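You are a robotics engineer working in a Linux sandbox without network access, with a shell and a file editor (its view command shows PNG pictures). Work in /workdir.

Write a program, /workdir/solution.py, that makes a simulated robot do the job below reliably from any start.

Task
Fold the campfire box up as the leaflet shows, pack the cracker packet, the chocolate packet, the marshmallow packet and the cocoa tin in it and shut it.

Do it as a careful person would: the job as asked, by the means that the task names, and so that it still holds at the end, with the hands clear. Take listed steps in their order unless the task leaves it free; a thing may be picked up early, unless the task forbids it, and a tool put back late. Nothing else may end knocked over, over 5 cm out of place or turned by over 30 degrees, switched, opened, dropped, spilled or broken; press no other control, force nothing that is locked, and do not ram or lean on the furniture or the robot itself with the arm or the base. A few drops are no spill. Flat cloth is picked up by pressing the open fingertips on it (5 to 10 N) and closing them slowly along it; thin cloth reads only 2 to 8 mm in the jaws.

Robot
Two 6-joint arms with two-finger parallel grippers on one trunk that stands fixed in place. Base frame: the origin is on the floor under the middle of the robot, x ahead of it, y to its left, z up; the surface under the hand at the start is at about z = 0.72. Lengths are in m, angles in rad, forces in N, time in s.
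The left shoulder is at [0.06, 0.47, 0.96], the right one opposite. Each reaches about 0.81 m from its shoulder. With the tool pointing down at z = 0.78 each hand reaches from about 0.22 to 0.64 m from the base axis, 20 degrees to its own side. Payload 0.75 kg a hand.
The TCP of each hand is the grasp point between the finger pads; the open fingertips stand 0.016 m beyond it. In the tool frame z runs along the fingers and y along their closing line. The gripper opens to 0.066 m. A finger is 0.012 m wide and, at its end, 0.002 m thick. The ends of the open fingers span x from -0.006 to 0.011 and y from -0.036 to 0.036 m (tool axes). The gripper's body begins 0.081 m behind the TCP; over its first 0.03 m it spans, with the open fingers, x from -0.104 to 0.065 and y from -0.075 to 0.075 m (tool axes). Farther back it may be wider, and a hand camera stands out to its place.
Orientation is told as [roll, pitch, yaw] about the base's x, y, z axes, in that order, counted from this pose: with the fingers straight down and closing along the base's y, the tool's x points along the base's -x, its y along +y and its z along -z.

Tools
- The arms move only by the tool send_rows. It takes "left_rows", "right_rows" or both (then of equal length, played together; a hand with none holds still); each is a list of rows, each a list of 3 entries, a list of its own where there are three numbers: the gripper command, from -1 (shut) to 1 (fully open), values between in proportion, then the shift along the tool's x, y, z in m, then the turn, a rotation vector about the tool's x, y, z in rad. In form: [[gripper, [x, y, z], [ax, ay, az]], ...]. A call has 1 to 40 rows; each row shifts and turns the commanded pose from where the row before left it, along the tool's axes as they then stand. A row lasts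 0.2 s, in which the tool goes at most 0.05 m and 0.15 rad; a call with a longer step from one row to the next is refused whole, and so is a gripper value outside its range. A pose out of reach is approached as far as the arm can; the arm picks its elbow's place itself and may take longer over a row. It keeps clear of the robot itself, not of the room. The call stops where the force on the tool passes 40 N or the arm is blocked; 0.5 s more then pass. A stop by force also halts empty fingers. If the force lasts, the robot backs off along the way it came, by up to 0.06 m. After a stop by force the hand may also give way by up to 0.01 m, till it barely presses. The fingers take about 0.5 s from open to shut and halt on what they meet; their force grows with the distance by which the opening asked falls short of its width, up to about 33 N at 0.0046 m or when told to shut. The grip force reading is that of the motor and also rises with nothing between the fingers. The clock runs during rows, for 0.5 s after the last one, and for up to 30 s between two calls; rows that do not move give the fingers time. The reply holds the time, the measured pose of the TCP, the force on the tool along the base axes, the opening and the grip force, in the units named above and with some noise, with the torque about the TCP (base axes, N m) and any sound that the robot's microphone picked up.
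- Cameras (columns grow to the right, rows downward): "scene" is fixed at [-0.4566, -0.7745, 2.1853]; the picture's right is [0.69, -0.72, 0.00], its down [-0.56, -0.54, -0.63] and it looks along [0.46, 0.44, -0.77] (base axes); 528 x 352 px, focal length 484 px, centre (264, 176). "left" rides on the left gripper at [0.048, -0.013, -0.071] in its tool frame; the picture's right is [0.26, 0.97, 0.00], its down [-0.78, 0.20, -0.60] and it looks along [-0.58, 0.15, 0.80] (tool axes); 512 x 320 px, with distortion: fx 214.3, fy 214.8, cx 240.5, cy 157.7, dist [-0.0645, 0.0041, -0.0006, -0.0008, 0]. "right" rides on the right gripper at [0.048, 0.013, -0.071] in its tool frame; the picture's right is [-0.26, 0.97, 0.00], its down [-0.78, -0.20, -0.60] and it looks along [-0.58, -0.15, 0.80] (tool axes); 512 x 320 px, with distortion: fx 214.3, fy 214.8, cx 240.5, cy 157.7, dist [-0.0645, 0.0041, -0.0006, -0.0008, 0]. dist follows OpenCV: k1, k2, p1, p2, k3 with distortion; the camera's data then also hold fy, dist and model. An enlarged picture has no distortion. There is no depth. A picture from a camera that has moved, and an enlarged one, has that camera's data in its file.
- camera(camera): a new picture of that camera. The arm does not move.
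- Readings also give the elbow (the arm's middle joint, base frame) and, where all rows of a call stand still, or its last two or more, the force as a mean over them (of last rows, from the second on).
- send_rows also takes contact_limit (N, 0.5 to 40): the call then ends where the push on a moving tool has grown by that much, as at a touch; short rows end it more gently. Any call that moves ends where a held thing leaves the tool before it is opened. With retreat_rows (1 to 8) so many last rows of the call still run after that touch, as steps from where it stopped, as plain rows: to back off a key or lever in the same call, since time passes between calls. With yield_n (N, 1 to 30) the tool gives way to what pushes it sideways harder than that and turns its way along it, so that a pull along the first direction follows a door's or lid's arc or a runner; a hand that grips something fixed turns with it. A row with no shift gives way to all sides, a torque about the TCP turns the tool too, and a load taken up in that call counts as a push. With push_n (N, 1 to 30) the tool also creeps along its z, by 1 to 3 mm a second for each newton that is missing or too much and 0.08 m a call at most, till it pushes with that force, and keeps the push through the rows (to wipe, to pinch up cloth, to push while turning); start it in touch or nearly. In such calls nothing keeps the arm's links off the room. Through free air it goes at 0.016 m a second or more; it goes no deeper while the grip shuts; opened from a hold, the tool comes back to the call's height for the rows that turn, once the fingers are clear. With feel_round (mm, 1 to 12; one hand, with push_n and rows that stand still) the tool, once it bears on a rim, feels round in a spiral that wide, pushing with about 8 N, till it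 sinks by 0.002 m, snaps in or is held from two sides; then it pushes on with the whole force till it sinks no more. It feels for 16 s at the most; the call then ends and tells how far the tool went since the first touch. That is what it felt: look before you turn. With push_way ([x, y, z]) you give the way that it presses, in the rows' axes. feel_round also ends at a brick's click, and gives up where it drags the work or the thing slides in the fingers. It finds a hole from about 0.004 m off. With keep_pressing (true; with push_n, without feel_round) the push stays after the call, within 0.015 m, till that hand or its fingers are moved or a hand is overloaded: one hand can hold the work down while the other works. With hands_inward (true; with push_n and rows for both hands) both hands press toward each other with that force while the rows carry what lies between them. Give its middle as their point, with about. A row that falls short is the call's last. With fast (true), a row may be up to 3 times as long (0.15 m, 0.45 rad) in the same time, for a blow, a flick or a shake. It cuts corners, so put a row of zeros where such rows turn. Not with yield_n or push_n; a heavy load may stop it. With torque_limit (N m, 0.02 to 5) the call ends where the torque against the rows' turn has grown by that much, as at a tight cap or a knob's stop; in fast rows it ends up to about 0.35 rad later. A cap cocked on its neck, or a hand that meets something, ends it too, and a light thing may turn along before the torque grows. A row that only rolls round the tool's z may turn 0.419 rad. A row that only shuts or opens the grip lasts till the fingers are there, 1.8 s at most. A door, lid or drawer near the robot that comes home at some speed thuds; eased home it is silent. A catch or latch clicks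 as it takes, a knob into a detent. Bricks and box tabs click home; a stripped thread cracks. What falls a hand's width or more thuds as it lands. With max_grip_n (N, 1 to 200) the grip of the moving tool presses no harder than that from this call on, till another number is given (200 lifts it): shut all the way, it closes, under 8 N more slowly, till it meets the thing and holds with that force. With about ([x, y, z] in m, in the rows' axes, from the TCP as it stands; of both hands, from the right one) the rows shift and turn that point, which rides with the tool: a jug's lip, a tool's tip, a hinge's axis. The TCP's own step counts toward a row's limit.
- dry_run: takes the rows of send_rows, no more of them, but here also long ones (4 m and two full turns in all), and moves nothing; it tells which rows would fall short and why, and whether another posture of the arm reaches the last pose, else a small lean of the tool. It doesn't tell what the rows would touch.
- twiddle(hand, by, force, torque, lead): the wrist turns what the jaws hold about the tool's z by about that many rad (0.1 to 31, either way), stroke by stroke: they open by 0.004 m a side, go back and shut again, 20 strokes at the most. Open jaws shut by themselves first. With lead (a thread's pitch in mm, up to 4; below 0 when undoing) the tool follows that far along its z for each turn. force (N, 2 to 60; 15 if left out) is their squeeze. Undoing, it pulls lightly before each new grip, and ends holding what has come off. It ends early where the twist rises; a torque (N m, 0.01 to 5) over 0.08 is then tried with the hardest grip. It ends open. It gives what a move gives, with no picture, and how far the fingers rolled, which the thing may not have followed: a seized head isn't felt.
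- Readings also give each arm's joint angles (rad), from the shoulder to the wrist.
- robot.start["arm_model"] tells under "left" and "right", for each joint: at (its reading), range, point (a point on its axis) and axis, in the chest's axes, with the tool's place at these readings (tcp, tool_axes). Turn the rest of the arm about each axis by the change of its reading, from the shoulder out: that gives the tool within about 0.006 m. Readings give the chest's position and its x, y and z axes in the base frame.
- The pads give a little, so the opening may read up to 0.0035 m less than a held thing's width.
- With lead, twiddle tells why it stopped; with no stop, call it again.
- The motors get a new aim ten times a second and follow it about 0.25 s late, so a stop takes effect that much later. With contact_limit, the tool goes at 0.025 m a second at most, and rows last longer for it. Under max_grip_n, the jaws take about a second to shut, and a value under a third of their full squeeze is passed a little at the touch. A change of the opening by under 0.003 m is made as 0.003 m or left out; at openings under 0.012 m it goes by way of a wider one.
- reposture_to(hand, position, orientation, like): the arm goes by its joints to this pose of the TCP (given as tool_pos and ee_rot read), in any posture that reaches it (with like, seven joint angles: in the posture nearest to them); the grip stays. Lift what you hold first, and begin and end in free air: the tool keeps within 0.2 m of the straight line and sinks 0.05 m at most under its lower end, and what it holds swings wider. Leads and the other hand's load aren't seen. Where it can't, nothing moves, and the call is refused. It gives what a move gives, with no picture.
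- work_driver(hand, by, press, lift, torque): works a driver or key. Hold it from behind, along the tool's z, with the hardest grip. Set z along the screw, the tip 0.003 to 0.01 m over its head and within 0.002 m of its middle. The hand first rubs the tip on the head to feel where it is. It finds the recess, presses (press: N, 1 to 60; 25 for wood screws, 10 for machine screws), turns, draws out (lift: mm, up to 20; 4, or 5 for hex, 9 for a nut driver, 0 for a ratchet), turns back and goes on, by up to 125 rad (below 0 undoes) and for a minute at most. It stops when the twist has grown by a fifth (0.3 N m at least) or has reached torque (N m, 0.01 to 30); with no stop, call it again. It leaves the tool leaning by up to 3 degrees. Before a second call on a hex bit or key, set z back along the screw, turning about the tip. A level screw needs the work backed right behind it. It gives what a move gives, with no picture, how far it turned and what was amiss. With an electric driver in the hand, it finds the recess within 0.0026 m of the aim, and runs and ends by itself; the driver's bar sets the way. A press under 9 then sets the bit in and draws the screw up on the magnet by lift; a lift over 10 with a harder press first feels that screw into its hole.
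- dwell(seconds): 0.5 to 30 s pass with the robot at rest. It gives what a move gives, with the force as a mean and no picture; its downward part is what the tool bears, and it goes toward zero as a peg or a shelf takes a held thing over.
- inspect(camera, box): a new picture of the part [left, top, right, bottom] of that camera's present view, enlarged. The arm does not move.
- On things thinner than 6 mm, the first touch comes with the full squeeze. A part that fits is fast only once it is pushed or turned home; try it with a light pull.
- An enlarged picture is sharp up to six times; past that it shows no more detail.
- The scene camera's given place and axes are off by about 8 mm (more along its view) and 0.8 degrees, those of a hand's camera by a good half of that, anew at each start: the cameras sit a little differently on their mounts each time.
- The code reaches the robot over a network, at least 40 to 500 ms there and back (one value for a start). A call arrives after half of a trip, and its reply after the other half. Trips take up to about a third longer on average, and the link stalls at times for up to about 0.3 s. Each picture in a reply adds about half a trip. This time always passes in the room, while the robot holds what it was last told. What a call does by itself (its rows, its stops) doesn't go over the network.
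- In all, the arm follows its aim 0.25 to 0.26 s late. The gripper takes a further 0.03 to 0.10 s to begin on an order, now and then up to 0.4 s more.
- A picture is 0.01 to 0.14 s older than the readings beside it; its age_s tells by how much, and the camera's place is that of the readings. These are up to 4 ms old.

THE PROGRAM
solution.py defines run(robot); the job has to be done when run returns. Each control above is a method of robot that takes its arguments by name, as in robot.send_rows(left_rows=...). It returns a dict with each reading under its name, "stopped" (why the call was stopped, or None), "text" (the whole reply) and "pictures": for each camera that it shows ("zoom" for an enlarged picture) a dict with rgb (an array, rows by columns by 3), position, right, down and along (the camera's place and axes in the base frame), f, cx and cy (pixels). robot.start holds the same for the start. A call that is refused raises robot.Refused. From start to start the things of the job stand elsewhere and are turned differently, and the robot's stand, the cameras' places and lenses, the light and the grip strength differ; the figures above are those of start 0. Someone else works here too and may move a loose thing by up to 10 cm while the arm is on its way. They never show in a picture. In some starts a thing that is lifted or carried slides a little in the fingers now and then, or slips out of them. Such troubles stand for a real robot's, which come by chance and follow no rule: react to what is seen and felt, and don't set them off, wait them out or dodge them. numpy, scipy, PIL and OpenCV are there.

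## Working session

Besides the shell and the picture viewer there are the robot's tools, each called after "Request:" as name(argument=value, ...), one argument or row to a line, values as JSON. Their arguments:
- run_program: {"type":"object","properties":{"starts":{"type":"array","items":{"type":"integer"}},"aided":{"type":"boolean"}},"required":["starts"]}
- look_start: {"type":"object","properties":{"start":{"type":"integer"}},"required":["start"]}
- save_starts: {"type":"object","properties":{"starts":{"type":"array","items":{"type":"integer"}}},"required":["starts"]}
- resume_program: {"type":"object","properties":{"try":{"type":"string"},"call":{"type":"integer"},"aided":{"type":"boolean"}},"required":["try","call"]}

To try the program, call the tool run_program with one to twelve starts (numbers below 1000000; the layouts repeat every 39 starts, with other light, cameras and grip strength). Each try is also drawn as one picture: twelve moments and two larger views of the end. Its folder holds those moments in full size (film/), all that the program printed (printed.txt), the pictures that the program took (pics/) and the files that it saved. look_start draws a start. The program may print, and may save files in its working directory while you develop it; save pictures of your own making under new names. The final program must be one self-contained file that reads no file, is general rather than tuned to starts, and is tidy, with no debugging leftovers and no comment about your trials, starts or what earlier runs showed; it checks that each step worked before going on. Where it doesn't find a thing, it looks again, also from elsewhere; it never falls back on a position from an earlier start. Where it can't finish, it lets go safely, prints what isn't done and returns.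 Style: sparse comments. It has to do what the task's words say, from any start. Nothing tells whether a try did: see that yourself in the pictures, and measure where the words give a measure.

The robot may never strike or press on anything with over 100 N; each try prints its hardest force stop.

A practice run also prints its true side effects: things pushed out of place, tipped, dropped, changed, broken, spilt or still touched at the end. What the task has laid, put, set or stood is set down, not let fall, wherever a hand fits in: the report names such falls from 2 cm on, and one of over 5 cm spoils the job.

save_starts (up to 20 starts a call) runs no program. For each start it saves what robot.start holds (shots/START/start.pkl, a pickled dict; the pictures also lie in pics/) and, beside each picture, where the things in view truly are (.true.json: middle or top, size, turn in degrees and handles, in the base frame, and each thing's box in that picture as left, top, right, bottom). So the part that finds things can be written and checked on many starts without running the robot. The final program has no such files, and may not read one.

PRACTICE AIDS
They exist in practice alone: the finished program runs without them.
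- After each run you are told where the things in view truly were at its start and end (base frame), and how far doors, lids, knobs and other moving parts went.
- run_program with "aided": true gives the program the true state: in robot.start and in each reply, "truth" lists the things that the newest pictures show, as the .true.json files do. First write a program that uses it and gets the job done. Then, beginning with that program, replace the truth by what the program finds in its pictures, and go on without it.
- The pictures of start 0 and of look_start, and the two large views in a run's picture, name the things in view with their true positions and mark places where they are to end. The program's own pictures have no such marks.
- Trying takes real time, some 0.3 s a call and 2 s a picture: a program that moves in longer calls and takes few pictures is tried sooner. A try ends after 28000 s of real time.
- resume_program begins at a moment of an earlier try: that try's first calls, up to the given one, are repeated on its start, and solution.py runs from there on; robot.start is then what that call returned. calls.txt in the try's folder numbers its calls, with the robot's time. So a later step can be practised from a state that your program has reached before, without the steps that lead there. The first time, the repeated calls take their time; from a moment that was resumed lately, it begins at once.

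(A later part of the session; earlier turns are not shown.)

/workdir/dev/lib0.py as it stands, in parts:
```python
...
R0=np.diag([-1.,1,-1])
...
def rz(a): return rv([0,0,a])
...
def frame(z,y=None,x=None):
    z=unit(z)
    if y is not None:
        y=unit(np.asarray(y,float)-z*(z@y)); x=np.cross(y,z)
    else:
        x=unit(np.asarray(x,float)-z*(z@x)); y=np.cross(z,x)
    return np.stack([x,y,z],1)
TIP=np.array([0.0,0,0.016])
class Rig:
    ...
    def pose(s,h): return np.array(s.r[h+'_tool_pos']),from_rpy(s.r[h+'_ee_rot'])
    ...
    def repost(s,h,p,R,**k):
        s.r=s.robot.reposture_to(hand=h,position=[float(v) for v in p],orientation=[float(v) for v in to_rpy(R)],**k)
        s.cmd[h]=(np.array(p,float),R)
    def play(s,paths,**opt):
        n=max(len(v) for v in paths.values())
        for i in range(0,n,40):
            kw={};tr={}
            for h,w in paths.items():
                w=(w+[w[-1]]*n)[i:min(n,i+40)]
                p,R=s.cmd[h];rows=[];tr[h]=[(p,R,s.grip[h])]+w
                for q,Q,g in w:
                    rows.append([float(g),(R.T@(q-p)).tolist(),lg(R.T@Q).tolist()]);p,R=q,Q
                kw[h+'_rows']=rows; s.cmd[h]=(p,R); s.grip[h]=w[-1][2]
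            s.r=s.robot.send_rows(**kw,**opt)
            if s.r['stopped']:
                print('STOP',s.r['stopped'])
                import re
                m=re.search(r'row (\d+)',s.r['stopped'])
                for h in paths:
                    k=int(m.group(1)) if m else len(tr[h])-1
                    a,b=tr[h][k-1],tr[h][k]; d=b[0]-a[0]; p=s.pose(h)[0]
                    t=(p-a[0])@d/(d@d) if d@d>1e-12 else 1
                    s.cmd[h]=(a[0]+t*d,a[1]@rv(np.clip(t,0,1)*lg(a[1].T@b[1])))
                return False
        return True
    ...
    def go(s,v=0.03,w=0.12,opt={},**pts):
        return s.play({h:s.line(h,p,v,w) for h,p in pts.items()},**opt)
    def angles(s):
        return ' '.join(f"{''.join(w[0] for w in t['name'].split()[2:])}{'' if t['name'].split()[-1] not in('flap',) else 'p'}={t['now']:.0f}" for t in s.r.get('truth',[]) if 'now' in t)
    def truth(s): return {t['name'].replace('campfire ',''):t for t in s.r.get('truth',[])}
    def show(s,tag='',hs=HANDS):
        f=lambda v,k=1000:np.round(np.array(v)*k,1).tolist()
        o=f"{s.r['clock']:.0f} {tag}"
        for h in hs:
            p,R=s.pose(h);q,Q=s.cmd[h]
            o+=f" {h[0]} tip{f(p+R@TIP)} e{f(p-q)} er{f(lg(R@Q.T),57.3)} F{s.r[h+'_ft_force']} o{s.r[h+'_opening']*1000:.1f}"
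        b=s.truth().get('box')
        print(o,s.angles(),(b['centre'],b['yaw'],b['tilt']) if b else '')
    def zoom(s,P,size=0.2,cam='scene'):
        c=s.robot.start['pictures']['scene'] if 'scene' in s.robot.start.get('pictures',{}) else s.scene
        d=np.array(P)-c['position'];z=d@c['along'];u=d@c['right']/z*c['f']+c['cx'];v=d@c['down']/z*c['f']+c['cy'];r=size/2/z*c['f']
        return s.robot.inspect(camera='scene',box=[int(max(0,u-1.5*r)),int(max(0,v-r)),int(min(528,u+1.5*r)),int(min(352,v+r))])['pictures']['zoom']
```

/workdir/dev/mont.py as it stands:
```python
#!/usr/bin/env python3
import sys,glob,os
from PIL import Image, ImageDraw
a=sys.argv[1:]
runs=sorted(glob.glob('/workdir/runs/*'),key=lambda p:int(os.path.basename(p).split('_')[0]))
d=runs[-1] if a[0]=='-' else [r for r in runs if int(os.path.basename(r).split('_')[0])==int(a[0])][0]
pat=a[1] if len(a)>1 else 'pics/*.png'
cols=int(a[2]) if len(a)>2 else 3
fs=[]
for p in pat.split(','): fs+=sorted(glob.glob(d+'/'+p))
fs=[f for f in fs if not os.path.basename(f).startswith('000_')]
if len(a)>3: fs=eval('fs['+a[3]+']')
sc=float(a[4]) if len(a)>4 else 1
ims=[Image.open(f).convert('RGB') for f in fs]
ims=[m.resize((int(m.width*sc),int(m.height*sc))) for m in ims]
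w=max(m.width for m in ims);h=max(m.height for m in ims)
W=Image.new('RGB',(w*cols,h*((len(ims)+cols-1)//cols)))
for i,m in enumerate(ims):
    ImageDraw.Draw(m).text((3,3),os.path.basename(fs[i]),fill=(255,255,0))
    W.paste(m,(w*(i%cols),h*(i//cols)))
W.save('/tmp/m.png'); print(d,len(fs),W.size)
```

Request:
run_program(
  starts=[2],
  aided=true,
)

```text
start 2: the program ran to its end; ended at 90 s after 36 calls; force stops 0; side effects: none; picture: runs/008_start2/film.png
truly, at the start (base frame, m): campfire box middle [0.41, -0.009, 0.721], turned -7.0 degrees; cracker packet middle [0.58, -0.298, 0.734], turned 128.0 degrees; campfire box inside top [0.411, -0.008, 0.723], turned -7.0 degrees; chocolate packet middle [0.45, -0.364, 0.729], turned -122.0 degrees; marshmallow packet middle [0.596, 0.399, 0.734], turned -98.0 degrees; cocoa tin middle [0.402, 0.413, 0.734], turned 51.0 degrees; campfire box lid flap middle [0.448, 0.309, 0.721], turned to 0.0 degrees (shut 90.0, open 0.0); campfire box lid middle [0.436, 0.207, 0.721], turned to 0.0 degrees (shut 90.0, open 0.0); campfire box left lid wing middle [0.331, 0.223, 0.721], turned to 0.0 degrees (shut 90.0, open 0.0); campfire box left front ear middle [0.282, -0.107, 0.721], turned to -0.0 degrees (shut 90.0, open 0.0); campfire box right lid wing middle [0.542, 0.198, 0.721], turned to 0.0 degrees (shut 90.0, open 0.0); campfire box wall top middle [0.394, -0.149, 0.721], turned to -0.0 degrees (shut 90.0, open 0.0); campfire box front wall middle [0.398, -0.12, 0.721], turned to -0.0 degrees (shut 90.0, open 0.0); campfire box inner wall middle [0.391, -0.176, 0.721], turned to -0.0 degrees (shut 90.0, open 0.0); campfire box back wall middle [0.423, 0.102, 0.721], turned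 to -0.0 degrees (shut 90.0, open 0.0); campfire box left side middle [0.295, 0.004, 0.721], turned to 0.0 degrees (shut 90.0, open 0.0)
truly, at the end (base frame, m): campfire box middle [0.41, -0.009, 0.721], turned -7.0 degrees; cracker packet middle [0.58, -0.298, 0.734], turned 128.0 degrees; campfire box inside top [0.411, -0.008, 0.723], turned -7.0 degrees; chocolate packet middle [0.45, -0.364, 0.729], turned -122.0 degrees; marshmallow packet middle [0.596, 0.399, 0.734], turned -98.0 degrees; campfire box front wall middle [0.398, -0.12, 0.721], turned to -0.0 degrees (shut 90.0, open 0.0); campfire box wall top middle [0.394, -0.149, 0.721], turned to -0.0 degrees (shut 90.0, open 0.0); campfire box inner wall middle [0.391, -0.176, 0.721], turned to -0.0 degrees (shut 90.0, open 0.0); campfire box left side middle [0.295, 0.004, 0.721], turned to 0.0 degrees (shut 90.0, open 0.0); campfire box right front ear middle [0.513, -0.135, 0.721], turned to -0.0 degrees (shut 90.0, open 0.0); campfire box left front ear middle [0.282, -0.107, 0.721], turned to -0.0 degrees (shut 90.0, open 0.0); campfire box right side middle [0.526, -0.023, 0.721], turned to 0.0 degrees (shut 90.0, open 0.0); campfire box left back ear middle [0.308, 0.115, 0.721], turned to 0.0 degrees (shut 90.0, open 0.0); campfire box back wall middle [0.423, 0.102, 0.721], turned to -0.0 degrees (shut 90.0, open 0.0); campfire box left lid wing middle [0.331, 0.223, 0.721], turned to 0.0 degrees (shut 90.0, open 0.0); campfire box lid middle [0.436, 0.207, 0.721], turned to 0.0 degrees (shut 90.0, open 0.0)
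truly, parts that move: campfire box lid flap turns from 90 (shut) to 0 (open) degrees: 0 at the start, 0 to 0 on the way, 0 at the end; campfire box lid turns from 90 (shut) to 0 (open) degrees: 0 at the start, 0 to 0 on the way, 0 at the end; campfire box left lid wing turns from 90 (shut) to 0 (open) degrees: 0 at the start, 0 to 0 on the way, 0 at the end; campfire box left front ear turns from 90 (shut) to 0 (open) degrees: -0 at the start, -0 to -0 on the way, -0 at the end; campfire box right lid wing turns from 90 (shut) to 0 (open) degrees: 0 at the start, 0 to 0 on the way, 0 at the end; campfire box wall top turns from 90 (shut) to 0 (open) degrees: -0 at the start, -0 to -0 on the way, -0 at the end; campfire box front wall turns from 90 (shut) to 0 (open) degrees: -0 at the start, -0 to -0 on the way, -0 at the end; campfire box inner wall turns from 90 (shut) to 0 (open) degrees: -0 at the start, -0 to -0 on the way, -0 at the end
 l tip[315.0, 28.3, 822.1] e[-6.4, 5.9, 60.4] er[1.6, 0.8, -0.3] F[-2.6, 4.3, -2.0] o0.0 fw=-0 wt=-0 iw=-0 ls=0 rfe=-0 lfe=-0 lbe=0 rs=0 bw=-0 rbe=0 llw=0 ([0.41, -0.009, 0.721], -7.0, 0)
25 rel l tip[263.4, 34.1, 819.7] e[0.0, 4.5, 60.0] er[1.8, 0.8, 0.1] F[3.9, -7.6, -3.7] o0.0 fw=-0 wt=-0 iw=-0 ls=0 rfe=-0 lfe=-0 rs=0 lbe=0 bw=-0 rbe=0 llw=0 ([0.41, -0.009, 0.721], -7.0, 0)
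29 dw l tip[263.0, 34.4, 819.9] e[-0.4, 4.8, 60.2] er[1.8, 0.7, 0.1] F[3.8, -6.0, -3.0] o0.0 fw=-0 wt=-0 iw=-0 ls=0 rfe=-0 lfe=-0 rs=0 lbe=0 bw=-0 rbe=0 llw=0 ([0.41, -0.009, 0.721], -7.0, 0)
32 push l tip[338.4, 24.2, 820.9] e[-4.4, 4.6, 66.1] er[1.1, 0.5, -0.2] F[-4.3, 6.4, 1.3] o0.0 fw=-0 wt=-0 iw=-0 ls=0 rfe=-0 lfe=-0 rs=0 lbe=0 bw=-0 rbe=0 llw=0 ([0.41, -0.009, 0.721], -7.0, 0)
35 rel l tip[262.9, 33.5, 810.2] e[-0.5, 3.9, 60.5] er[1.8, 0.8, 0.1] F[3.6, -7.4, -3.8] o0.0 fw=-0 wt=-0 ls=0 iw=-0 rfe=-0 lbe=0 lfe=-0 rs=0 bw=-0 rbe=0 llw=0 ([0.41, -0.009, 0.721], -7.0, 0)
38 dw l tip[262.6, 33.9, 810.3] e[-0.8, 4.4, 60.6] er[1.8, 0.7, -0.1] F[2.7, -5.8, -2.9] o0.0 fw=-0 wt=-0 ls=0 iw=-0 rfe=-0 lbe=0 lfe=-0 rs=0 bw=-0 rbe=0 llw=0 ([0.41, -0.009, 0.721], -7.0, 0)
42 push l tip[353.1, 22.4, 815.8] e[-4.6, 4.6, 66.0] er[1.1, 0.6, -0.2] F[-5.4, 5.7, 1.3] o0.0 fw=-0 wt=-0 iw=-0 ls=0 rfe=-0 lfe=-0 rs=0 lbe=0 bw=-0 rbe=0 llw=0 ([0.41, -0.009, 0.721], -7.0, 0)
45 rel l tip[263.6, 32.9, 810.6] e[0.2, 3.4, 60.9] er[1.7, 0.8, 0.2] F[4.3, -6.9, -3.3] o0.0 fw=-0 wt=-0 ls=0 iw=-0 rfe=-0 lbe=0 lfe=-0 rs=0 bw=-0 rbe=0 llw=0 ([0.41, -0.009, 0.721], -7.0, 0)
49 dw l tip[263.3, 33.5, 810.8] e[-0.1, 3.9, 61.1] er[1.8, 0.7, -0.0] F[2.3, -5.4, -3.1] o0.0 fw=-0 wt=-0 ls=0 iw=-0 rfe=-0 lbe=0 lfe=-0 rs=0 bw=-0 rbe=0 llw=0 ([0.41, -0.009, 0.721], -7.0, 0)
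52 push l tip[363.2, 21.1, 806.7] e[-4.4, 4.5, 66.9] er[1.1, 0.6, -0.2] F[-5.2, 5.9, 2.2] o0.0 fw=-0 wt=-0 iw=-0 ls=0 rfe=-0 lfe=-0 rs=0 bw=-0 lbe=0 rbe=0 l=0 ([0.41, -0.009, 0.721], -7.0, 0)
56 rel l tip[263.6, 32.8, 810.9] e[0.2, 3.3, 61.2] er[1.7, 0.8, 0.1] F[4.2, -7.8, -4.1] o0.0 fw=-0 wt=-0 ls=0 iw=-0 rfe=-0 lbe=0 lfe=-0 rs=0 bw=-0 rbe=0 llw=0 ([0.41, -0.009, 0.721], -7.0, 0)
60 dw l tip[263.2, 33.3, 811.1] e[-0.2, 3.7, 61.4] er[1.8, 0.7, 0.1] F[3.9, -6.8, -4.1] o0.0 fw=-0 wt=-0 ls=0 iw=-0 rfe=-0 lbe=0 lfe=-0 rs=0 bw=-0 rbe=0 llw=0 ([0.41, -0.009, 0.721], -7.0, 0)
90 dw l tip[262.3, 33.5, 813.9] e[-1.1, 4.0, 64.2] er[1.5, 0.5, -0.1] F[1.1, -2.3, -2.1] o0.0 fw=-0 wt=-0 iw=-0 ls=0 rfe=-0 lfe=-0 rs=0 lbe=0 bw=-0 rbe=0 llw=0 ([0.41, -0.009, 0.721], -7.0, 0)
```

```bash
cd /workdir; d=$(ls -d runs/* | tail -1); head -16 $d/printed.txt | cut -c1-220; dev/mont.py - 'pics/*.png' 3
```

```text
6 above l tip[254.1, 31.1, 838.2] e[0.4, 0.7, -1.7] er[0.4, 0.2, 0.2] F[1.4, -2.0, 2.8] o0.0 r tip[401.4, -58.9, 815.5] e[-2.4, -0.2, -4.4] er[-0.5, 0.2, 0.3] F[1.3, 1.6, 1.8] o0.0 fw=-0 wt=-0 ls=0 iw=-0 lbe=0 rfe=-0 lfe
8 hold l tip[254.9, 31.4, 790.8] e[1.2, 1.0, 50.9] er[0.2, 0.1, 0.6] F[0.1, -0.4, 2.2] o0.0 r tip[400.5, -59.5, 760.0] e[-3.3, -0.8, 52.1] er[-0.6, 0.3, 0.5] F[-1.3, -1.0, 2.7] o0.0 fw=-0 wt=-0 ls=0 iw=-0 lbe=0 rfe=-0 lf
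8 down l tip[254.5, 31.5, 790.0] e[0.8, 1.1, 72.1] er[0.3, -0.0, 0.3] F[0.0, -1.4, 1.4] o0.0 fw=-0 wt=-0 ls=0 iw=-0 lbe=0 rfe=-0 rs=0 lfe=-0 bw=-0 rbe=0 ([0.41, -0.009, 0.721], -7.0, 0)
10 slide l tip[254.3, 31.3, 787.9] e[-9.1, 2.1, 70.1] er[0.5, 0.7, -0.2] F[-4.3, 4.4, 5.4] o0.0 fw=-0 wt=-0 ls=0 iw=-0 lbe=0 rfe=-0 lfe=-0 rs=0 bw=-0 rbe=0 llw=0 ([0.41, -0.009, 0.721], -7.0, 0)
11 slide l tip[260.4, 29.2, 787.7] e[-10.8, 1.0, 69.9] er[0.4, 0.9, -0.2] F[-4.9, 4.9, 6.3] o0.0 fw=-0 wt=-0 ls=0 iw=-0 lbe=0 rfe=-0 lfe=-0 rs=0 bw=-0 rbe=0 llw=0 ([0.41, -0.009, 0.721], -7.0, 0)
12 slide l tip[272.9, 32.9, 785.7] e[-4.5, 5.3, 67.9] er[1.0, 0.3, -0.2] F[-2.5, 6.9, 2.4] o0.0 fw=-0 ls=0 wt=-0 lbe=0 iw=-0 rfe=-0 lfe=-0 rs=0 bw=-0 llw=0 rbe=0 ([0.41, -0.009, 0.721], -7.0, 0)
13 slide l tip[278.4, 31.6, 785.8] e[-4.8, 4.7, 68.0] er[1.0, 0.4, -0.3] F[-2.9, 5.8, 2.5] o0.0 fw=-0 ls=0 wt=-0 lbe=0 iw=-0 rfe=-0 lfe=-0 rs=0 bw=-0 llw=0 rbe=0 ([0.41, -0.009, 0.721], -7.0, 0)
14 slide l tip[283.0, 31.1, 785.3] e[-5.2, 4.7, 67.5] er[1.1, 0.3, -0.4] F[-2.7, 6.1, 2.9] o0.0 fw=-0 ls=0 wt=-0 lbe=0 iw=-0 rfe=-0 lfe=-0 rs=0 bw=-0 llw=0 rbe=0 ([0.41, -0.009, 0.721], -7.0, 0)
15 arc10 l tip[281.6, 34.8, 784.2] e[-4.6, 8.0, 55.6] er[2.1, 1.0, 0.0] F[0.4, -0.2, -5.7] o0.0 fw=-0 ls=0 wt=-0 lbe=0 iw=-0 rfe=-0 lfe=-0 rs=0 bw=-0 llw=0 rbe=0 ([0.41, -0.009, 0.721], -7.0, 0)
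16 arc20 l tip[281.2, 35.4, 789.6] e[-6.6, 8.7, 54.3] er[2.4, 1.2, -0.2] F[-0.1, 1.5, -5.6] o0.0 fw=-0 ls=0 wt=-0 lbe=0 iw=-0 rfe=-0 lfe=-0 rs=0 bw=-0 llw=0 rbe=0 ([0.41, -0.009, 0.721], -7.0, 0)
18 arc30 l tip[283.7, 34.2, 796.0] e[-6.7, 7.8, 54.4] er[2.4, 1.1, -0.3] F[-0.8, 0.9, -6.2] o0.0 fw=-0 wt=-0 ls=0 iw=-0 lbe=0 rfe=-0 lfe=-0 rs=0 bw=-0 llw=0 rbe=0 ([0.41, -0.009, 0.721], -7.0, 0)
19 arc45 l tip[288.9, 33.1, 804.2] e[-7.2, 7.5, 54.3] er[2.3, 1.2, -0.2] F[-0.6, 0.6, -5.4] o0.0 fw=-0 wt=-0 ls=0 iw=-0 lbe=0 rfe=-0 lfe=-0 rs=0 bw=-0 llw=0 rbe=0 ([0.41, -0.009, 0.721], -7.0, 0)
20 arc60 l tip[296.6, 32.1, 810.5] e[-6.9, 7.4, 54.2] er[2.3, 1.2, -0.2] F[-1.2, 0.6, -5.6] o0.0 fw=-0 wt=-0 ls=0 iw=-0 lbe=0 rfe=-0 lfe=-0 rs=0 bw=-0 rbe=0 llw=0 ([0.41, -0.009, 0.721], -7.0, 0)
21 arc75 l tip[305.9, 30.3, 816.1] e[-6.2, 6.7, 55.8] er[2.1, 1.0, -0.3] F[-1.2, 2.0, -4.5] o0.0 fw=-0 wt=-0 ls=0 iw=-0 lbe=0 rfe=-0 lfe=-0 rs=0 bw=-0 rbe=0 llw=0 ([0.41, -0.009, 0.721], -7.0, 0)
22 arc90 l tip[315.0, 28.3, 822.1] e[-6.4, 5.9, 60.4] er[1.6, 0.8, -0.3] F[-2.6, 4.3, -2.0] o0.0 fw=-0 wt=-0 iw=-0 ls=0 rfe=-0 lfe=-0 lbe=0 rs=0 bw=-0 rbe=0 llw=0 ([0.41, -0.009, 0.721], -7.0, 0)
25 rel l tip[263.4, 34.1, 819.7] e[0.0, 4.5, 60.0] er[1.8, 0.8, 0.1] F[3.9, -7.6, -3.7] o0.0 fw=-0 wt=-0 iw=-0 ls=0 rfe=-0 lfe=-0 rs=0 lbe=0 bw=-0 rbe=0 llw=0 ([0.41, -0.009, 0.721], -7.0, 0)
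/workdir/runs/008_start2 7 (1584, 1056)
```

View /tmp/m.png

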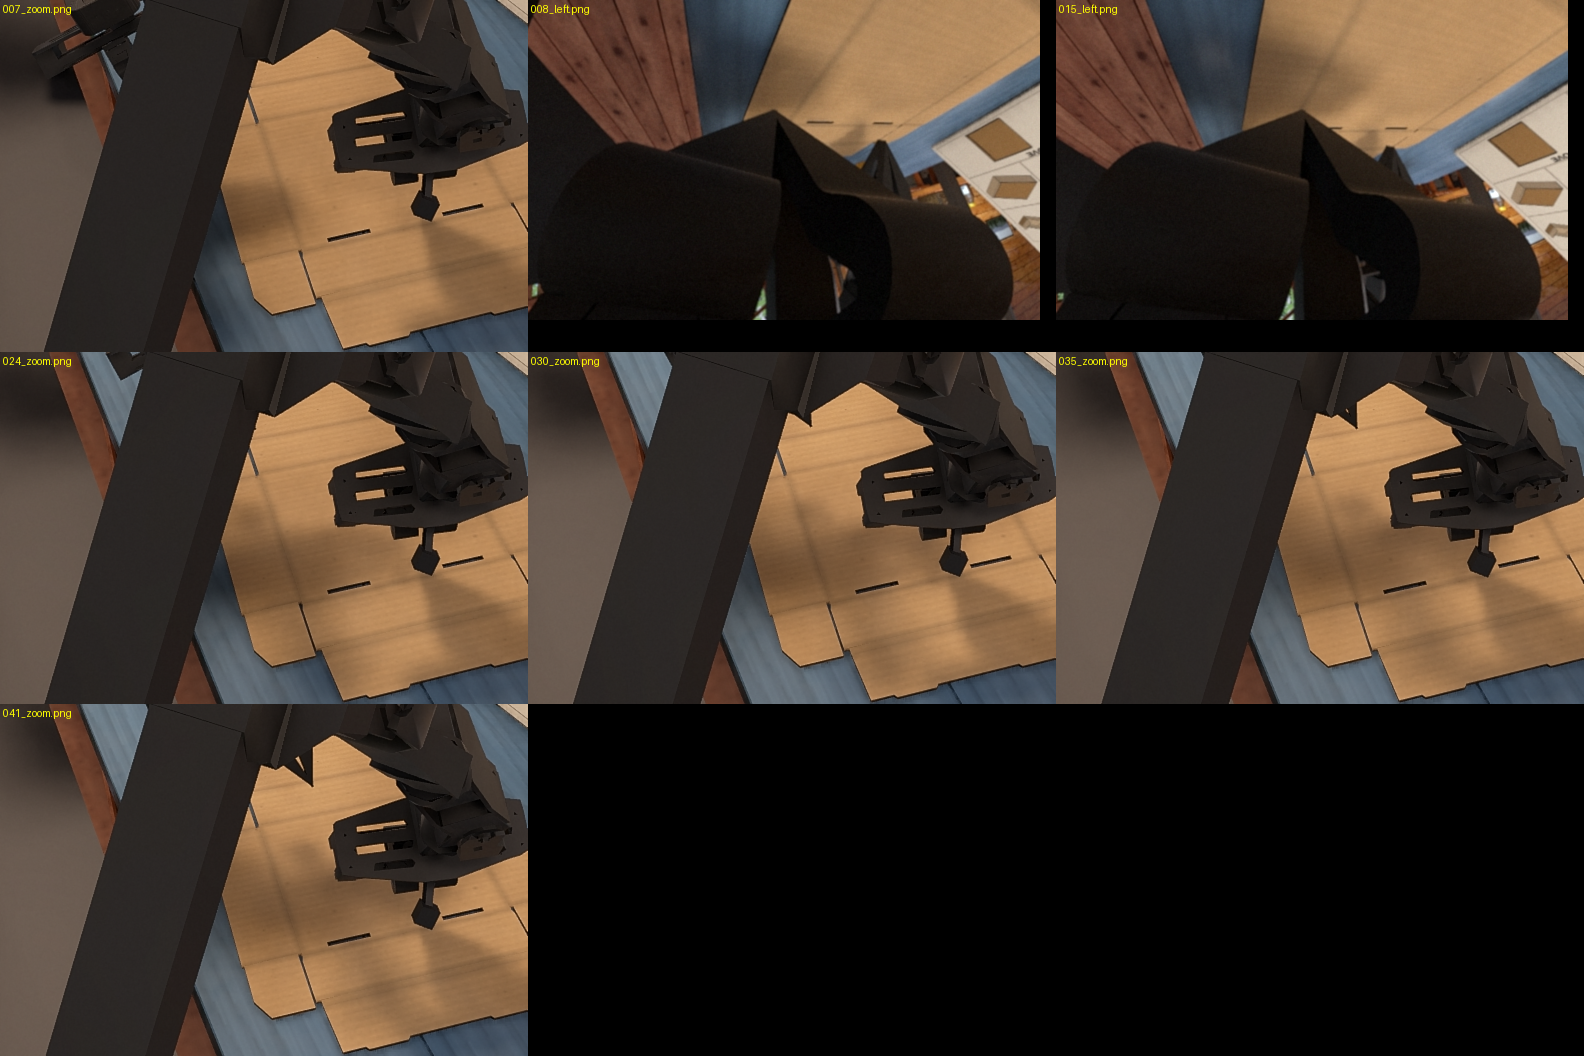

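```bash
cd /workdir; cat > solution.py <<'E'
import sys; sys.path.insert(0,'/workdir/dev')
from lib0 import *
def run(robot):
    g=Rig(robot)
    b=g.truth()['box']; c=np.array([*b['centre'][:2],0.72]); B=rz(np.radians(b['yaw']))
    W=lambda x,y,z:c+B@np.array([x,y,z])/1000
    T=lambda P,R,gr=-1:(P-R@TIP,R,gr)
    Rh=B@frame([0,0.7,-1],x=[0,-1,0])
    Rs=B@frame([0.4,-0.55,-1],y=[1,0,0]); 
    if Rs[1,0]<0: Rs=Rs@rz(np.pi)
    g.go(left=[(None,None,-1)]*3,right=[(None,None,-1)]*3)
    g.repost('right',*T(W(0,-50,100),Rh)[:2]); g.repost('left',*T(W(-160,20,120),Rs)[:2])
    g.go(right=[T(W(0,-50,-12),Rh)],left=[T(W(-160,20,20),Rs)],v=0.02)
    print([l for l in g.r['text'].split('\n') if not l.startswith(('left_','right_','chest'))], [k for k in g.r if not k.startswith(('left_','right_'))])
    print(robot.dry_run(left_rows=[[-1,[0,0,0.02],[0,0,0]]]*3)['text'])
    print(robot.dry_run(right_rows=[[-1,[0,0,0.02],[0,0,0]]]*3)['text'])
E
```

```text
(no output)
```

Request:
run_program(
  starts=[2],
  aided=true,
)

```text
start 2: the program ran to its end; ended at 8 s after 6 calls; force stops 0; side effects: none; picture: runs/009_start2/film.png
truly, at the start (base frame, m): campfire box middle [0.41, -0.009, 0.721], turned -7.0 degrees; cracker packet middle [0.58, -0.298, 0.734], turned 128.0 degrees; campfire box inside top [0.411, -0.008, 0.723], turned -7.0 degrees; chocolate packet middle [0.45, -0.364, 0.729], turned -122.0 degrees; marshmallow packet middle [0.596, 0.399, 0.734], turned -98.0 degrees; cocoa tin middle [0.402, 0.413, 0.734], turned 51.0 degrees; campfire box lid flap middle [0.448, 0.309, 0.721], turned to 0.0 degrees (shut 90.0, open 0.0); campfire box lid middle [0.436, 0.207, 0.721], turned to 0.0 degrees (shut 90.0, open 0.0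); campfire box left lid wing middle [0.331, 0.223, 0.721], turned to 0.0 degrees (shut 90.0, open 0.0); campfire box left front ear middle [0.282, -0.107, 0.721], turned to -0.0 degrees (shut 90.0, open 0.0); campfire box right lid wing middle [0.542, 0.198, 0.721], turned to 0.0 degrees (shut 90.0, open 0.0); campfire box wall top middle [0.394, -0.149, 0.721], turned to -0.0 degrees (shut 90.0, open 0.0); campfire box front wall middle [0.398, -0.12, 0.721], turned to -0.0 degrees (shut 90.0, open 0.0); campfire box inner wall middle [0.391, -0.176, 0.721], turned to -0.0 degrees (shut 90.0, open 0.0); campfire box back wall middle [0.423, 0.102, 0.721], turned to -0.0 degrees (shut 90.0, open 0.0); campfire box left side middle [0.295, 0.004, 0.721], turned to 0.0 degrees (shut 90.0, open 0.0)
truly, at the end (base frame, m): campfire box middle [0.41, -0.009, 0.721], turned -7.0 degrees; cracker packet middle [0.58, -0.298, 0.734], turned 128.0 degrees; campfire box inside top [0.411, -0.008, 0.723], turned -7.0 degrees; chocolate packet middle [0.45, -0.364, 0.729], turned -122.0 degrees; marshmallow packet middle [0.596, 0.399, 0.734], turned -98.0 degrees; cocoa tin middle [0.402, 0.413, 0.734], turned 51.0 degrees; campfire box front wall middle [0.398, -0.12, 0.721], turned to -0.0 degrees (shut 90.0, open 0.0); campfire box wall top middle [0.394, -0.149, 0.721], turned to -0.0 degrees (shut 90.0, open 0.0); campfire box left side middle [0.295, 0.004, 0.721], turned to 0.0 degrees (shut 90.0, open 0.0); campfire box inner wall middle [0.391, -0.176, 0.721], turned to -0.0 degrees (shut 90.0, open 0.0); campfire box left back ear middle [0.308, 0.115, 0.721], turned to 0.0 degrees (shut 90.0, open 0.0); campfire box right front ear middle [0.513, -0.135, 0.721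], turned to -0.0 degrees (shut 90.0, open 0.0); campfire box right side middle [0.526, -0.023, 0.721], turned to 0.0 degrees (shut 90.0, open 0.0); campfire box left front ear middle [0.282, -0.107, 0.721], turned to -0.0 degrees (shut 90.0, open 0.0); campfire box back wall middle [0.423, 0.102, 0.721], turned to -0.0 degrees (shut 90.0, open 0.0); campfire box right back ear middle [0.539, 0.088, 0.721], turned to 0.0 degrees (shut 90.0, open 0.0)
truly, parts that move: campfire box lid flap turns from 90 (shut) to 0 (open) degrees: 0 at the start, 0 to 0 on the way, 0 at the end; campfire box lid turns from 90 (shut) to 0 (open) degrees: 0 at the start, 0 to 0 on the way, 0 at the end; campfire box left lid wing turns from 90 (shut) to 0 (open) degrees: 0 at the start, 0 to 0 on the way, 0 at the end; campfire box left front ear turns from 90 (shut) to 0 (open) degrees: -0 at the start, -0 to -0 on the way, -0 at the end; campfire box right lid wing turns from 90 (shut) to 0 (open) degrees: 0 at the start, 0 to 0 on the way, 0 at the end; campfire box wall top turns from 90 (shut) to 0 (open) degrees: -0 at the start, -0 to -0 on the way, -0 at the end; campfire box front wall turns from 90 (shut) to 0 (open) degrees: -0 at the start, -0 to -0 on the way, -0 at the end; campfire box inner wall turns from 90 (shut) to 0 (open) degrees: -0 at the start, -0 to -0 on the way, -0 at the end
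['clock: 7.5', "left hand out of reach, approached as far as the arm can: row 3 (row 3: the arm would meet the robot's body; short by 0.012 m and 0.0 rad)", "left joints allow a turn about the tool's z of: [0.0, -2.094]", "right joints allow a turn about the tool's z of: [4.538, -1.396]"] ['stopped', 'text', 'clock', 'left hand out of reach, approached as far as the arm can', "left joints allow a turn about the tool's z of", "right joints allow a turn about the tool's z of", 'chest position', 'chest axes', 'truth', 'pictures']
left hand would fall short: row 1, 2, 3 (row 1: the arm would meet the robot's body; short by 0.02 m and 0.0 rad; no clear posture reaches the last pose from here; it does with the tool turned by [0.035, 0.227, -0.122] rad about the base axes)
every row is in reach
```

View /workdir/runs/009_start2/film.png

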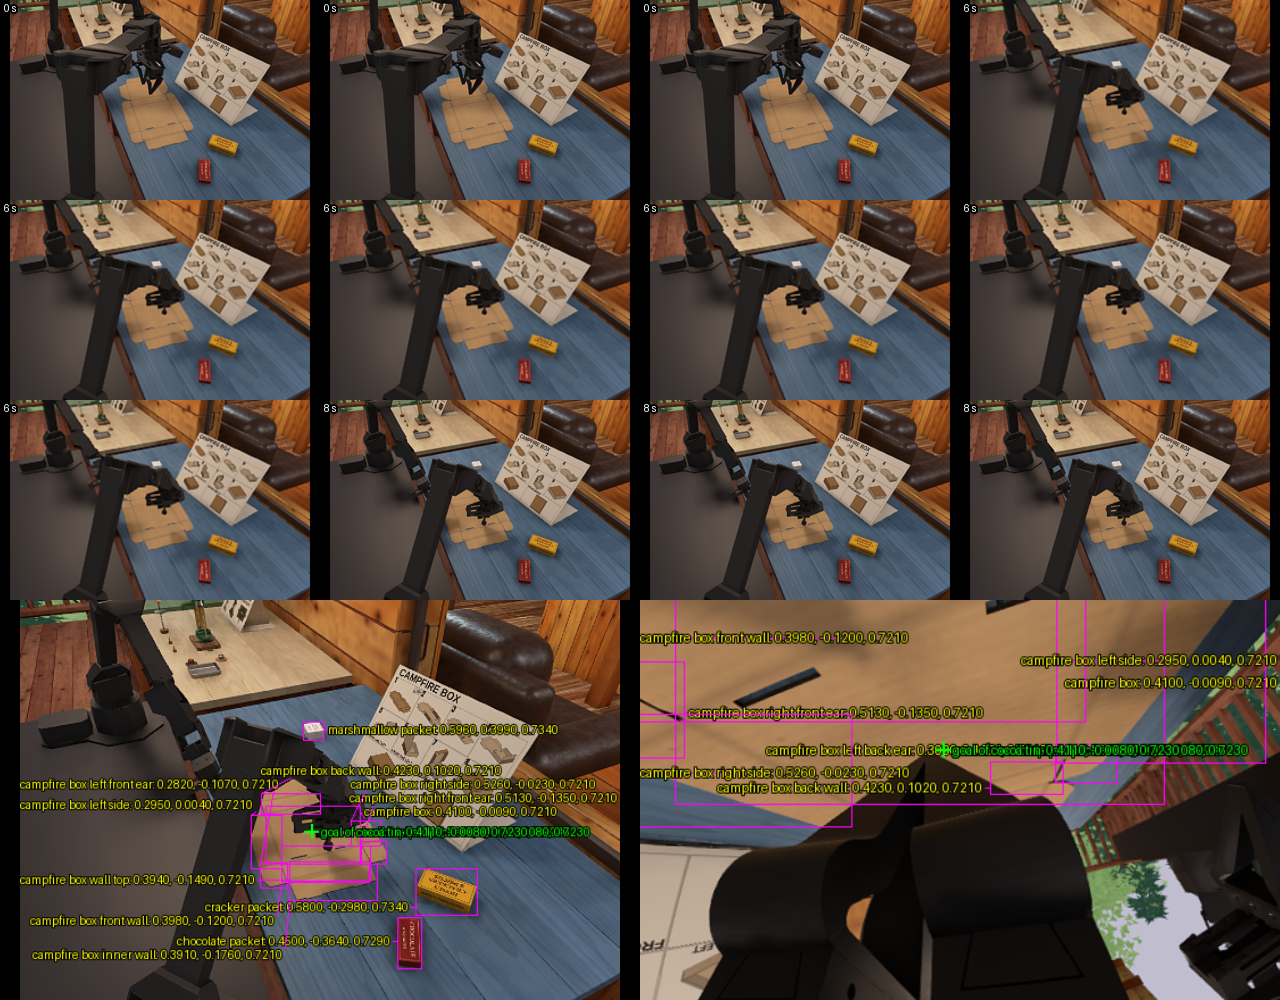

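```bash
cd /workdir; pip list 2>/dev/null | head -40; which gcc g++ cc; python3 - <<'E'
import re
s=open('dev/lib0.py').read()
s=s.replace("""            if s.r['stopped']:""","""            short=[l for l in s.r['text'].split('\\n') if 'out of reach' in l]
            if short:
                print('SHORT',short)
                for h in paths: s.cmd[h]=s.pose(h)
                return False
            snd=[l for l in s.r['text'].split('\\n') if not l.startswith(('left','right','chest','clock','stopped'))]
            if snd: print('NOTE',snd)
            if s.r['stopped']:""")
s=s.replace("""return ' '.join(f"{''.join(w[0] for w in t['name'].split()[2:])}{'' if t['name'].split()[-1] not in('flap',) else 'p'}={t['now']:.0f}" for t in s.r.get('truth',[]) if 'now' in t)""",
"""return ' '.join(sorted(f"{''.join(w[0] for w in t['name'].split()[2:])}={t['now']:.0f}" for t in s.r.get('truth',[]) if abs(t.get('now',0))>0.5))""")
open('dev/lib0.py','w').write(s)
E
cat > solution.py <<'E'
import sys; sys.path.insert(0,'/workdir/dev')
from lib0 import *
import re
def run(robot):
    g=Rig(robot)
    g.repost('right',[0.35,-0.35,1.0],R0)
    g.repost('left',[0.35,0.1,0.95],R0)
    for z in (0.86,0.84,0.83,0.82,0.8,0.76,0.74,0.72,0.70):
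        t=robot.dry_run(left_rows=[[1,[0,0,0.95-z],[0,0,0]]]+[[1,[0.3,0,0],[0,0,0]]])['text']
        print(z,re.findall(r'short by ([\d.]+)',t))
    b=g.truth()['box']; c=np.array([*b['centre'][:2],0.72]); B=rz(np.radians(b['yaw']))
    W=lambda x,y,z:c+B@np.array([x,y,z])/1000
    T=lambda P,R,gr=-1:(P-R@TIP,R,gr)
    Rh=B@frame([0.2,0.7,-1],x=[0,-1,0])
    Rs=B@frame([0.4,-0.55,-1],y=[1,0,0]); 
    if Rs[1,0]<0: Rs=Rs@rz(np.pi)
    g.go(left=[(None,None,-1)]*3,right=[(None,None,-1)]*3)
    g.repost('left',*T(W(-160,20,120),Rs)[:2]);g.repost('right',*T(W(0,-50,100),Rh)[:2]);  g.show('above')
    g.go(right=[T(W(0,-50,-12),Rh)],left=[T(W(-160,20,20),Rs)],v=0.02); g.show('hold')
    g.go(left=[T(W(-160,20,-2),Rs)],v=0.005); g.show('down',['left'])
    g.zoom(W(-100,0,20),0.3)
    robot.camera(camera='left')
    for x in (-150,-142,-136,-130,-125):
        g.go(left=[T(W(x,20,-2),Rs)],v=0.005); g.show('slide',['left'])
    robot.camera(camera='left')
    for a in (10,20,30,45,60,75,90):
        r=np.radians(a)
        g.go(left=[T(W(-91.5-36*np.cos(r),20,2+40*np.sin(r)),Rs)],v=0.005); g.show(f'arc{a}',['left'])
    g.zoom(W(-100,0,20),0.3)
    g.go(left=[T(W(-150,20,40),Rs)],v=0.005); g.show('rel',['left'])
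    for x,z in ((-70,35),(-55,30),(-45,20)):
        g.go(left=[T(W(-130,20,30),Rs),T(W(x,20,z),Rs)],v=0.008); g.show('push',['left'])
        g.zoom(W(-100,0,20),0.3)
        g.go(left=[T(W(-100,20,35),Rs),T(W(-150,20,30),Rs)],v=0.008); g.show('rel',['left'])
    g.r=robot.dwell(seconds=30); g.show('dw',['left'])
E
```

```text
which: no gcc in (/usr/local/sbin:/usr/local/bin:/usr/sbin:/usr/bin:/sbin:/bin)
which: no g++ in (/usr/local/sbin:/usr/local/bin:/usr/sbin:/usr/bin:/sbin:/bin)
which: no cc in (/usr/local/sbin:/usr/local/bin:/usr/sbin:/usr/bin:/sbin:/bin)
```

Request:
run_program(
  starts=[13],
  aided=true,
)

```text
start 13: the program ran to its end; ended at 85 s after 43 calls; force stops 2, the hardest at 44 N; side effects: campfire is still touched; picture: runs/010_start13/film.png
truly, at the start (base frame, m): campfire box middle [0.466, 0.004, 0.721], turned -3.0 degrees; cracker packet middle [0.642, -0.325, 0.734], turned 53.0 degrees; campfire box inside top [0.466, 0.006, 0.723], turned -3.0 degrees; chocolate packet middle [0.383, -0.306, 0.729], turned -78.0 degrees; marshmallow packet middle [0.656, 0.338, 0.734], turned -101.0 degrees; cocoa tin middle [0.354, 0.445, 0.734], turned -46.0 degrees; campfire box left front ear middle [0.344, -0.102, 0.721], turned to -0.0 degrees (shut 90.0, open 0.0); campfire box inner wall middle [0.457, -0.164, 0.721], turned to -0.0 degrees (shut 90.0, open 0.0); campfire box wall top middle [0.459, -0.136, 0.721], turned to -0.0 degrees (shut 90.0, open 0.0); campfire box front wall middle [0.46, -0.107, 0.721], turned to -0.0 degrees (shut 90.0, open 0.0); campfire box left back ear middle [0.356, 0.122, 0.721], turned to 0.0 degrees (shut 90.0, open 0.0); campfire box left side middle [0.35,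 0.01, 0.721], turned to 0.0 degrees (shut 90.0, open 0.0); campfire box left lid wing middle [0.372, 0.231, 0.721], turned to 0.0 degrees (shut 90.0, open 0.0); campfire box right front ear middle [0.577, -0.114, 0.721], turned to -0.0 degrees (shut 90.0, open 0.0); campfire box back wall middle [0.472, 0.116, 0.721], turned to -0.0 degrees (shut 90.0, open 0.0); campfire box lid middle [0.478, 0.222, 0.721], turned to 0.0 degrees (shut 90.0, open 0.0)
truly, at the end (base frame, m): campfire box middle [0.478, 0.017, 0.722], turned -3.0 degrees; cracker packet middle [0.642, -0.325, 0.734], turned 53.0 degrees; campfire box inside top [0.478, 0.019, 0.723], turned -3.0 degrees; chocolate packet middle [0.383, -0.306, 0.729], turned -78.0 degrees; marshmallow packet middle [0.656, 0.338, 0.734], turned -101.0 degrees; cocoa tin middle [0.354, 0.445, 0.734], turned -46.0 degrees; campfire box front wall middle [0.472, -0.094, 0.722], turned to 0.0 degrees (shut 90.0, open 0.0); campfire box left side middle [0.362, 0.023, 0.722], turned to 0.0 degrees (shut 90.0, open 0.0); campfire box wall top middle [0.471, -0.123, 0.722], turned to -0.0 degrees (shut 90.0, open 0.0); campfire box inner wall middle [0.47, -0.151, 0.722], turned to -0.0 degrees (shut 90.0, open 0.0); campfire box left back ear middle [0.367, 0.134, 0.722], turned to 0.0 degrees (shut 90.0, open 0.0); campfire box left front ear middle [0.356, -0.089, 0.722], turned to 0.0 degrees (shut 90.0, open 0.0); campfire box right front ear middle [0.589, -0.101, 0.722], turned to 0.2 degrees (shut 90.0, open 0.0); campfire box right side middle [0.595, 0.011, 0.722], turned to 0.0 degrees (shut 90.0, open 0.0); campfire box back wall middle [0.484, 0.129, 0.721], turned to -0.0 degrees (shut 90.0, open 0.0);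 campfire box left lid wing middle [0.383, 0.244, 0.722], turned to 0.0 degrees (shut 90.0, open 0.0)
truly, parts that move: campfire box left front ear turns from 90 (shut) to 0 (open) degrees: -0 at the start, -0 to -0 on the way, 0 at the end; campfire box inner wall turns from 90 (shut) to 0 (open) degrees: -0 at the start, -0 to -0 on the way, -0 at the end; campfire box wall top turns from 90 (shut) to 0 (open) degrees: -0 at the start, -0 to -0 on the way, -0 at the end; campfire box front wall turns from 90 (shut) to 0 (open) degrees: -0 at the start, -0 to -0 on the way, 0 at the end; campfire box left back ear turns from 90 (shut) to 0 (open) degrees: 0 at the start, 0 to 0 on the way, 0 at the end; campfire box left side turns from 90 (shut) to 0 (open) degrees: 0 at the start, 0 to 0 on the way, 0 at the end; campfire box left lid wing turns from 90 (shut) to 0 (open) degrees: 0 at the start, 0 to 0 on the way, 0 at the end; campfire box right front ear turns from 90 (shut) to 0 (open) degrees: -0 at the start, -0 to 0.2 on the way, 0.2 at the end
.9, -1.0, -1.5] er[-0.1, 1.0, 0.1] F[1.2, -1.3, -2.9] o0.0  ([0.478, 0.017, 0.721], -3.0, 0)
NOTE ['stops so far: 2, the hardest at 44 N']
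24 arc20 l tip[336.6, 34.8, 727.5] e[-5.0, 4.1, -8.0] er[0.5, 1.7, 1.0] F[1.8, -2.6, -6.3] o0.0  ([0.478, 0.017, 0.721], -3.0, 0)
NOTE ['stops so far: 2, the hardest at 44 N']
26 arc30 l tip[340.4, 34.7, 735.3] e[-3.9, 4.2, -6.5] er[0.4, 1.0, 0.3] F[1.5, -4.3, -6.7] o0.0  ([0.478, 0.017, 0.721], -3.0, 0)
NOTE ['stops so far: 2, the hardest at 44 N']
27 arc45 l tip[344.5, 37.1, 739.9] e[-5.4, 6.9, -10.2] er[0.6, 1.6, 0.3] F[-0.9, -1.8, -5.4] o0.0  ([0.478, 0.017, 0.721], -3.0, 0)
NOTE ['stops so far: 2, the hardest at 44 N']
28 arc60 l tip[351.5, 36.8, 746.4] e[-5.9, 7.0, -10.1] er[0.5, 1.6, 0.4] F[-0.4, -1.2, -4.8] o0.0  ([0.478, 0.017, 0.722], -3.0, 0)
NOTE ['stops so far: 2, the hardest at 44 N']
29 arc75 l tip[361.3, 35.8, 751.6] e[-4.8, 6.4, -8.9] er[0.4, 1.6, 0.4] F[-0.8, -1.3, -3.7] o0.0  ([0.478, 0.017, 0.722], -3.0, 0)
NOTE ['stops so far: 2, the hardest at 44 N']
30 arc90 l tip[371.0, 34.0, 757.2] e[-4.4, 5.2, -4.7] er[-0.0, 1.3, 0.4] F[-2.7, 0.2, -1.8] o0.0  ([0.478, 0.017, 0.722], -3.0, 0)
NOTE ['stops so far: 2, the hardest at 44 N']
34 rel l tip[318.6, 38.7, 754.3] e[1.8, 6.9, -5.5] er[-0.2, 2.1, 0.5] F[3.1, -6.1, -4.5] o0.0  ([0.478, 0.017, 0.722], -3.0, 0)
NOTE ['stops so far: 2, the hardest at 44 N']
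36 push l tip[396.5, 30.6, 759.7] e[-0.4, 3.1, 4.7] er[-0.9, 1.0, 0.5] F[-4.1, 5.0, 3.2] o0.0  ([0.478, 0.017, 0.722], -3.0, 0)
NOTE ['stops so far: 2, the hardest at 44 N']
40 rel l tip[318.1, 37.6, 744.6] e[1.4, 5.7, -5.2] er[-0.0, 2.1, 0.2] F[5.4, -5.9, -5.2] o0.0  ([0.478, 0.017, 0.722], -3.0, 0)
NOTE ['stops so far: 2, the hardest at 44 N']
43 push l tip[410.2, 29.1, 754.3] e[-1.7, 2.4, 4.3] er[-0.7, 1.1, 0.5] F[-5.0, 3.6, 4.3] o0.0  ([0.478, 0.017, 0.722], -3.0, 0)
NOTE ['stops so far: 2, the hardest at 44 N']
46 rel l tip[319.4, 37.1, 744.8] e[2.6, 5.2, -5.0] er[0.0, 2.0, 0.3] F[4.0, -5.5, -5.9] o0.0  ([0.478, 0.017, 0.722], -3.0, 0)
NOTE ['stops so far: 2, the hardest at 44 N']
50 push l tip[420.6, 29.0, 744.7] e[-1.4, 2.8, 4.7] er[-0.7, 0.9, 0.6] F[-4.2, 3.4, 3.7] o0.0  ([0.478, 0.017, 0.722], -3.0, 0)
NOTE ['stops so far: 2, the hardest at 44 N']
54 rel l tip[319.6, 36.9, 745.2] e[2.9, 5.0, -4.6] er[0.1, 2.0, -0.0] F[4.3, -5.7, -5.9] o0.0  ([0.478, 0.017, 0.722], -3.0, 0)
84 dw l tip[319.1, 36.2, 749.8] e[2.3, 4.4, -0.1] er[-0.3, 1.8, -0.1] F[0.9, -1.3, -1.7] o0.0  ([0.478, 0.017, 0.722], -3.0, 0)
```

```bash
cd /workdir; d=$(ls -d runs/* | tail -1); head -20 $d/printed.txt | cut -c1-220; dev/mont.py - 'pics/*.png' 3
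```

```text
0.86 []
0.84 ['0.14']
0.83 ['0.141']
0.82 ['0.143']
0.8 ['0.147']
0.76 ['0.187']
0.74 ['0.193']
0.72 ['0.193']
0.7 ['0.193']
10 above l tip[306.6, 37.9, 824.1] e[-0.5, 5.1, -15.6] er[1.8, 1.1, 0.5] F[3.2, -6.8, -4.5] o0.0 r tip[457.8, -51.1, 810.9] e[-5.3, -4.9, -8.8] er[-1.1, 1.3, -0.1] F[-5.8, -5.1, 2.3] o0.0  ([0.466, 0.004, 0.721], -3.0, 0
13 hold l tip[307.9, 34.0, 738.2] e[0.6, 1.5, -1.7] er[0.2, 0.7, 0.9] F[0.3, 0.9, 1.6] o0.0 r tip[469.9, -39.8, 731.0] e[6.2, 5.8, 22.7] er[1.5, -1.2, -0.2] F[-10.6, -10.7, 29.3] o0.0  ([0.477, 0.017, 0.721], -3.0, 0)
NOTE ['stops so far: 1, the hardest at 44 N']
STOP stopped in row 5 (left hand): the force on the tool passed its limit at 44 N (the readings are from after the stop); the commanded pose is now the measured one
14 down l tip[308.6, 34.0, 727.9] e[1.3, 1.6, 0.0] er[-0.3, 0.5, 1.0] F[-0.1, 0.4, 0.2] o0.0  ([0.478, 0.017, 0.721], -3.0, 0)
NOTE ['stops so far: 2, the hardest at 44 N']
STOP stopped in row 3 (left hand): the force on the tool passed its limit at 40 N (the readings are from after the stop); the commanded pose is now the measured one
17 slide l tip[307.9, 32.6, 726.6] e[-0.2, 0.4, -0.2] er[-0.4, 0.9, 0.2] F[-2.2, 2.8, 4.5] o0.0  ([0.478, 0.017, 0.721], -3.0, 0)
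NOTE ['stops so far: 2, the hardest at 44 N']
18 slide l tip[316.9, 31.2, 727.6] e[-8.1, -0.0, 9.6] er[-0.5, 0.9, -0.2] F[-11.9, 16.5, 18.8] o0.6  ([0.478, 0.017, 0.722], -3.0, 0)
NOTE ['stops so far: 2, the hardest at 44 N']
/workdir/runs/010_start13 7 (1584, 1056)
```

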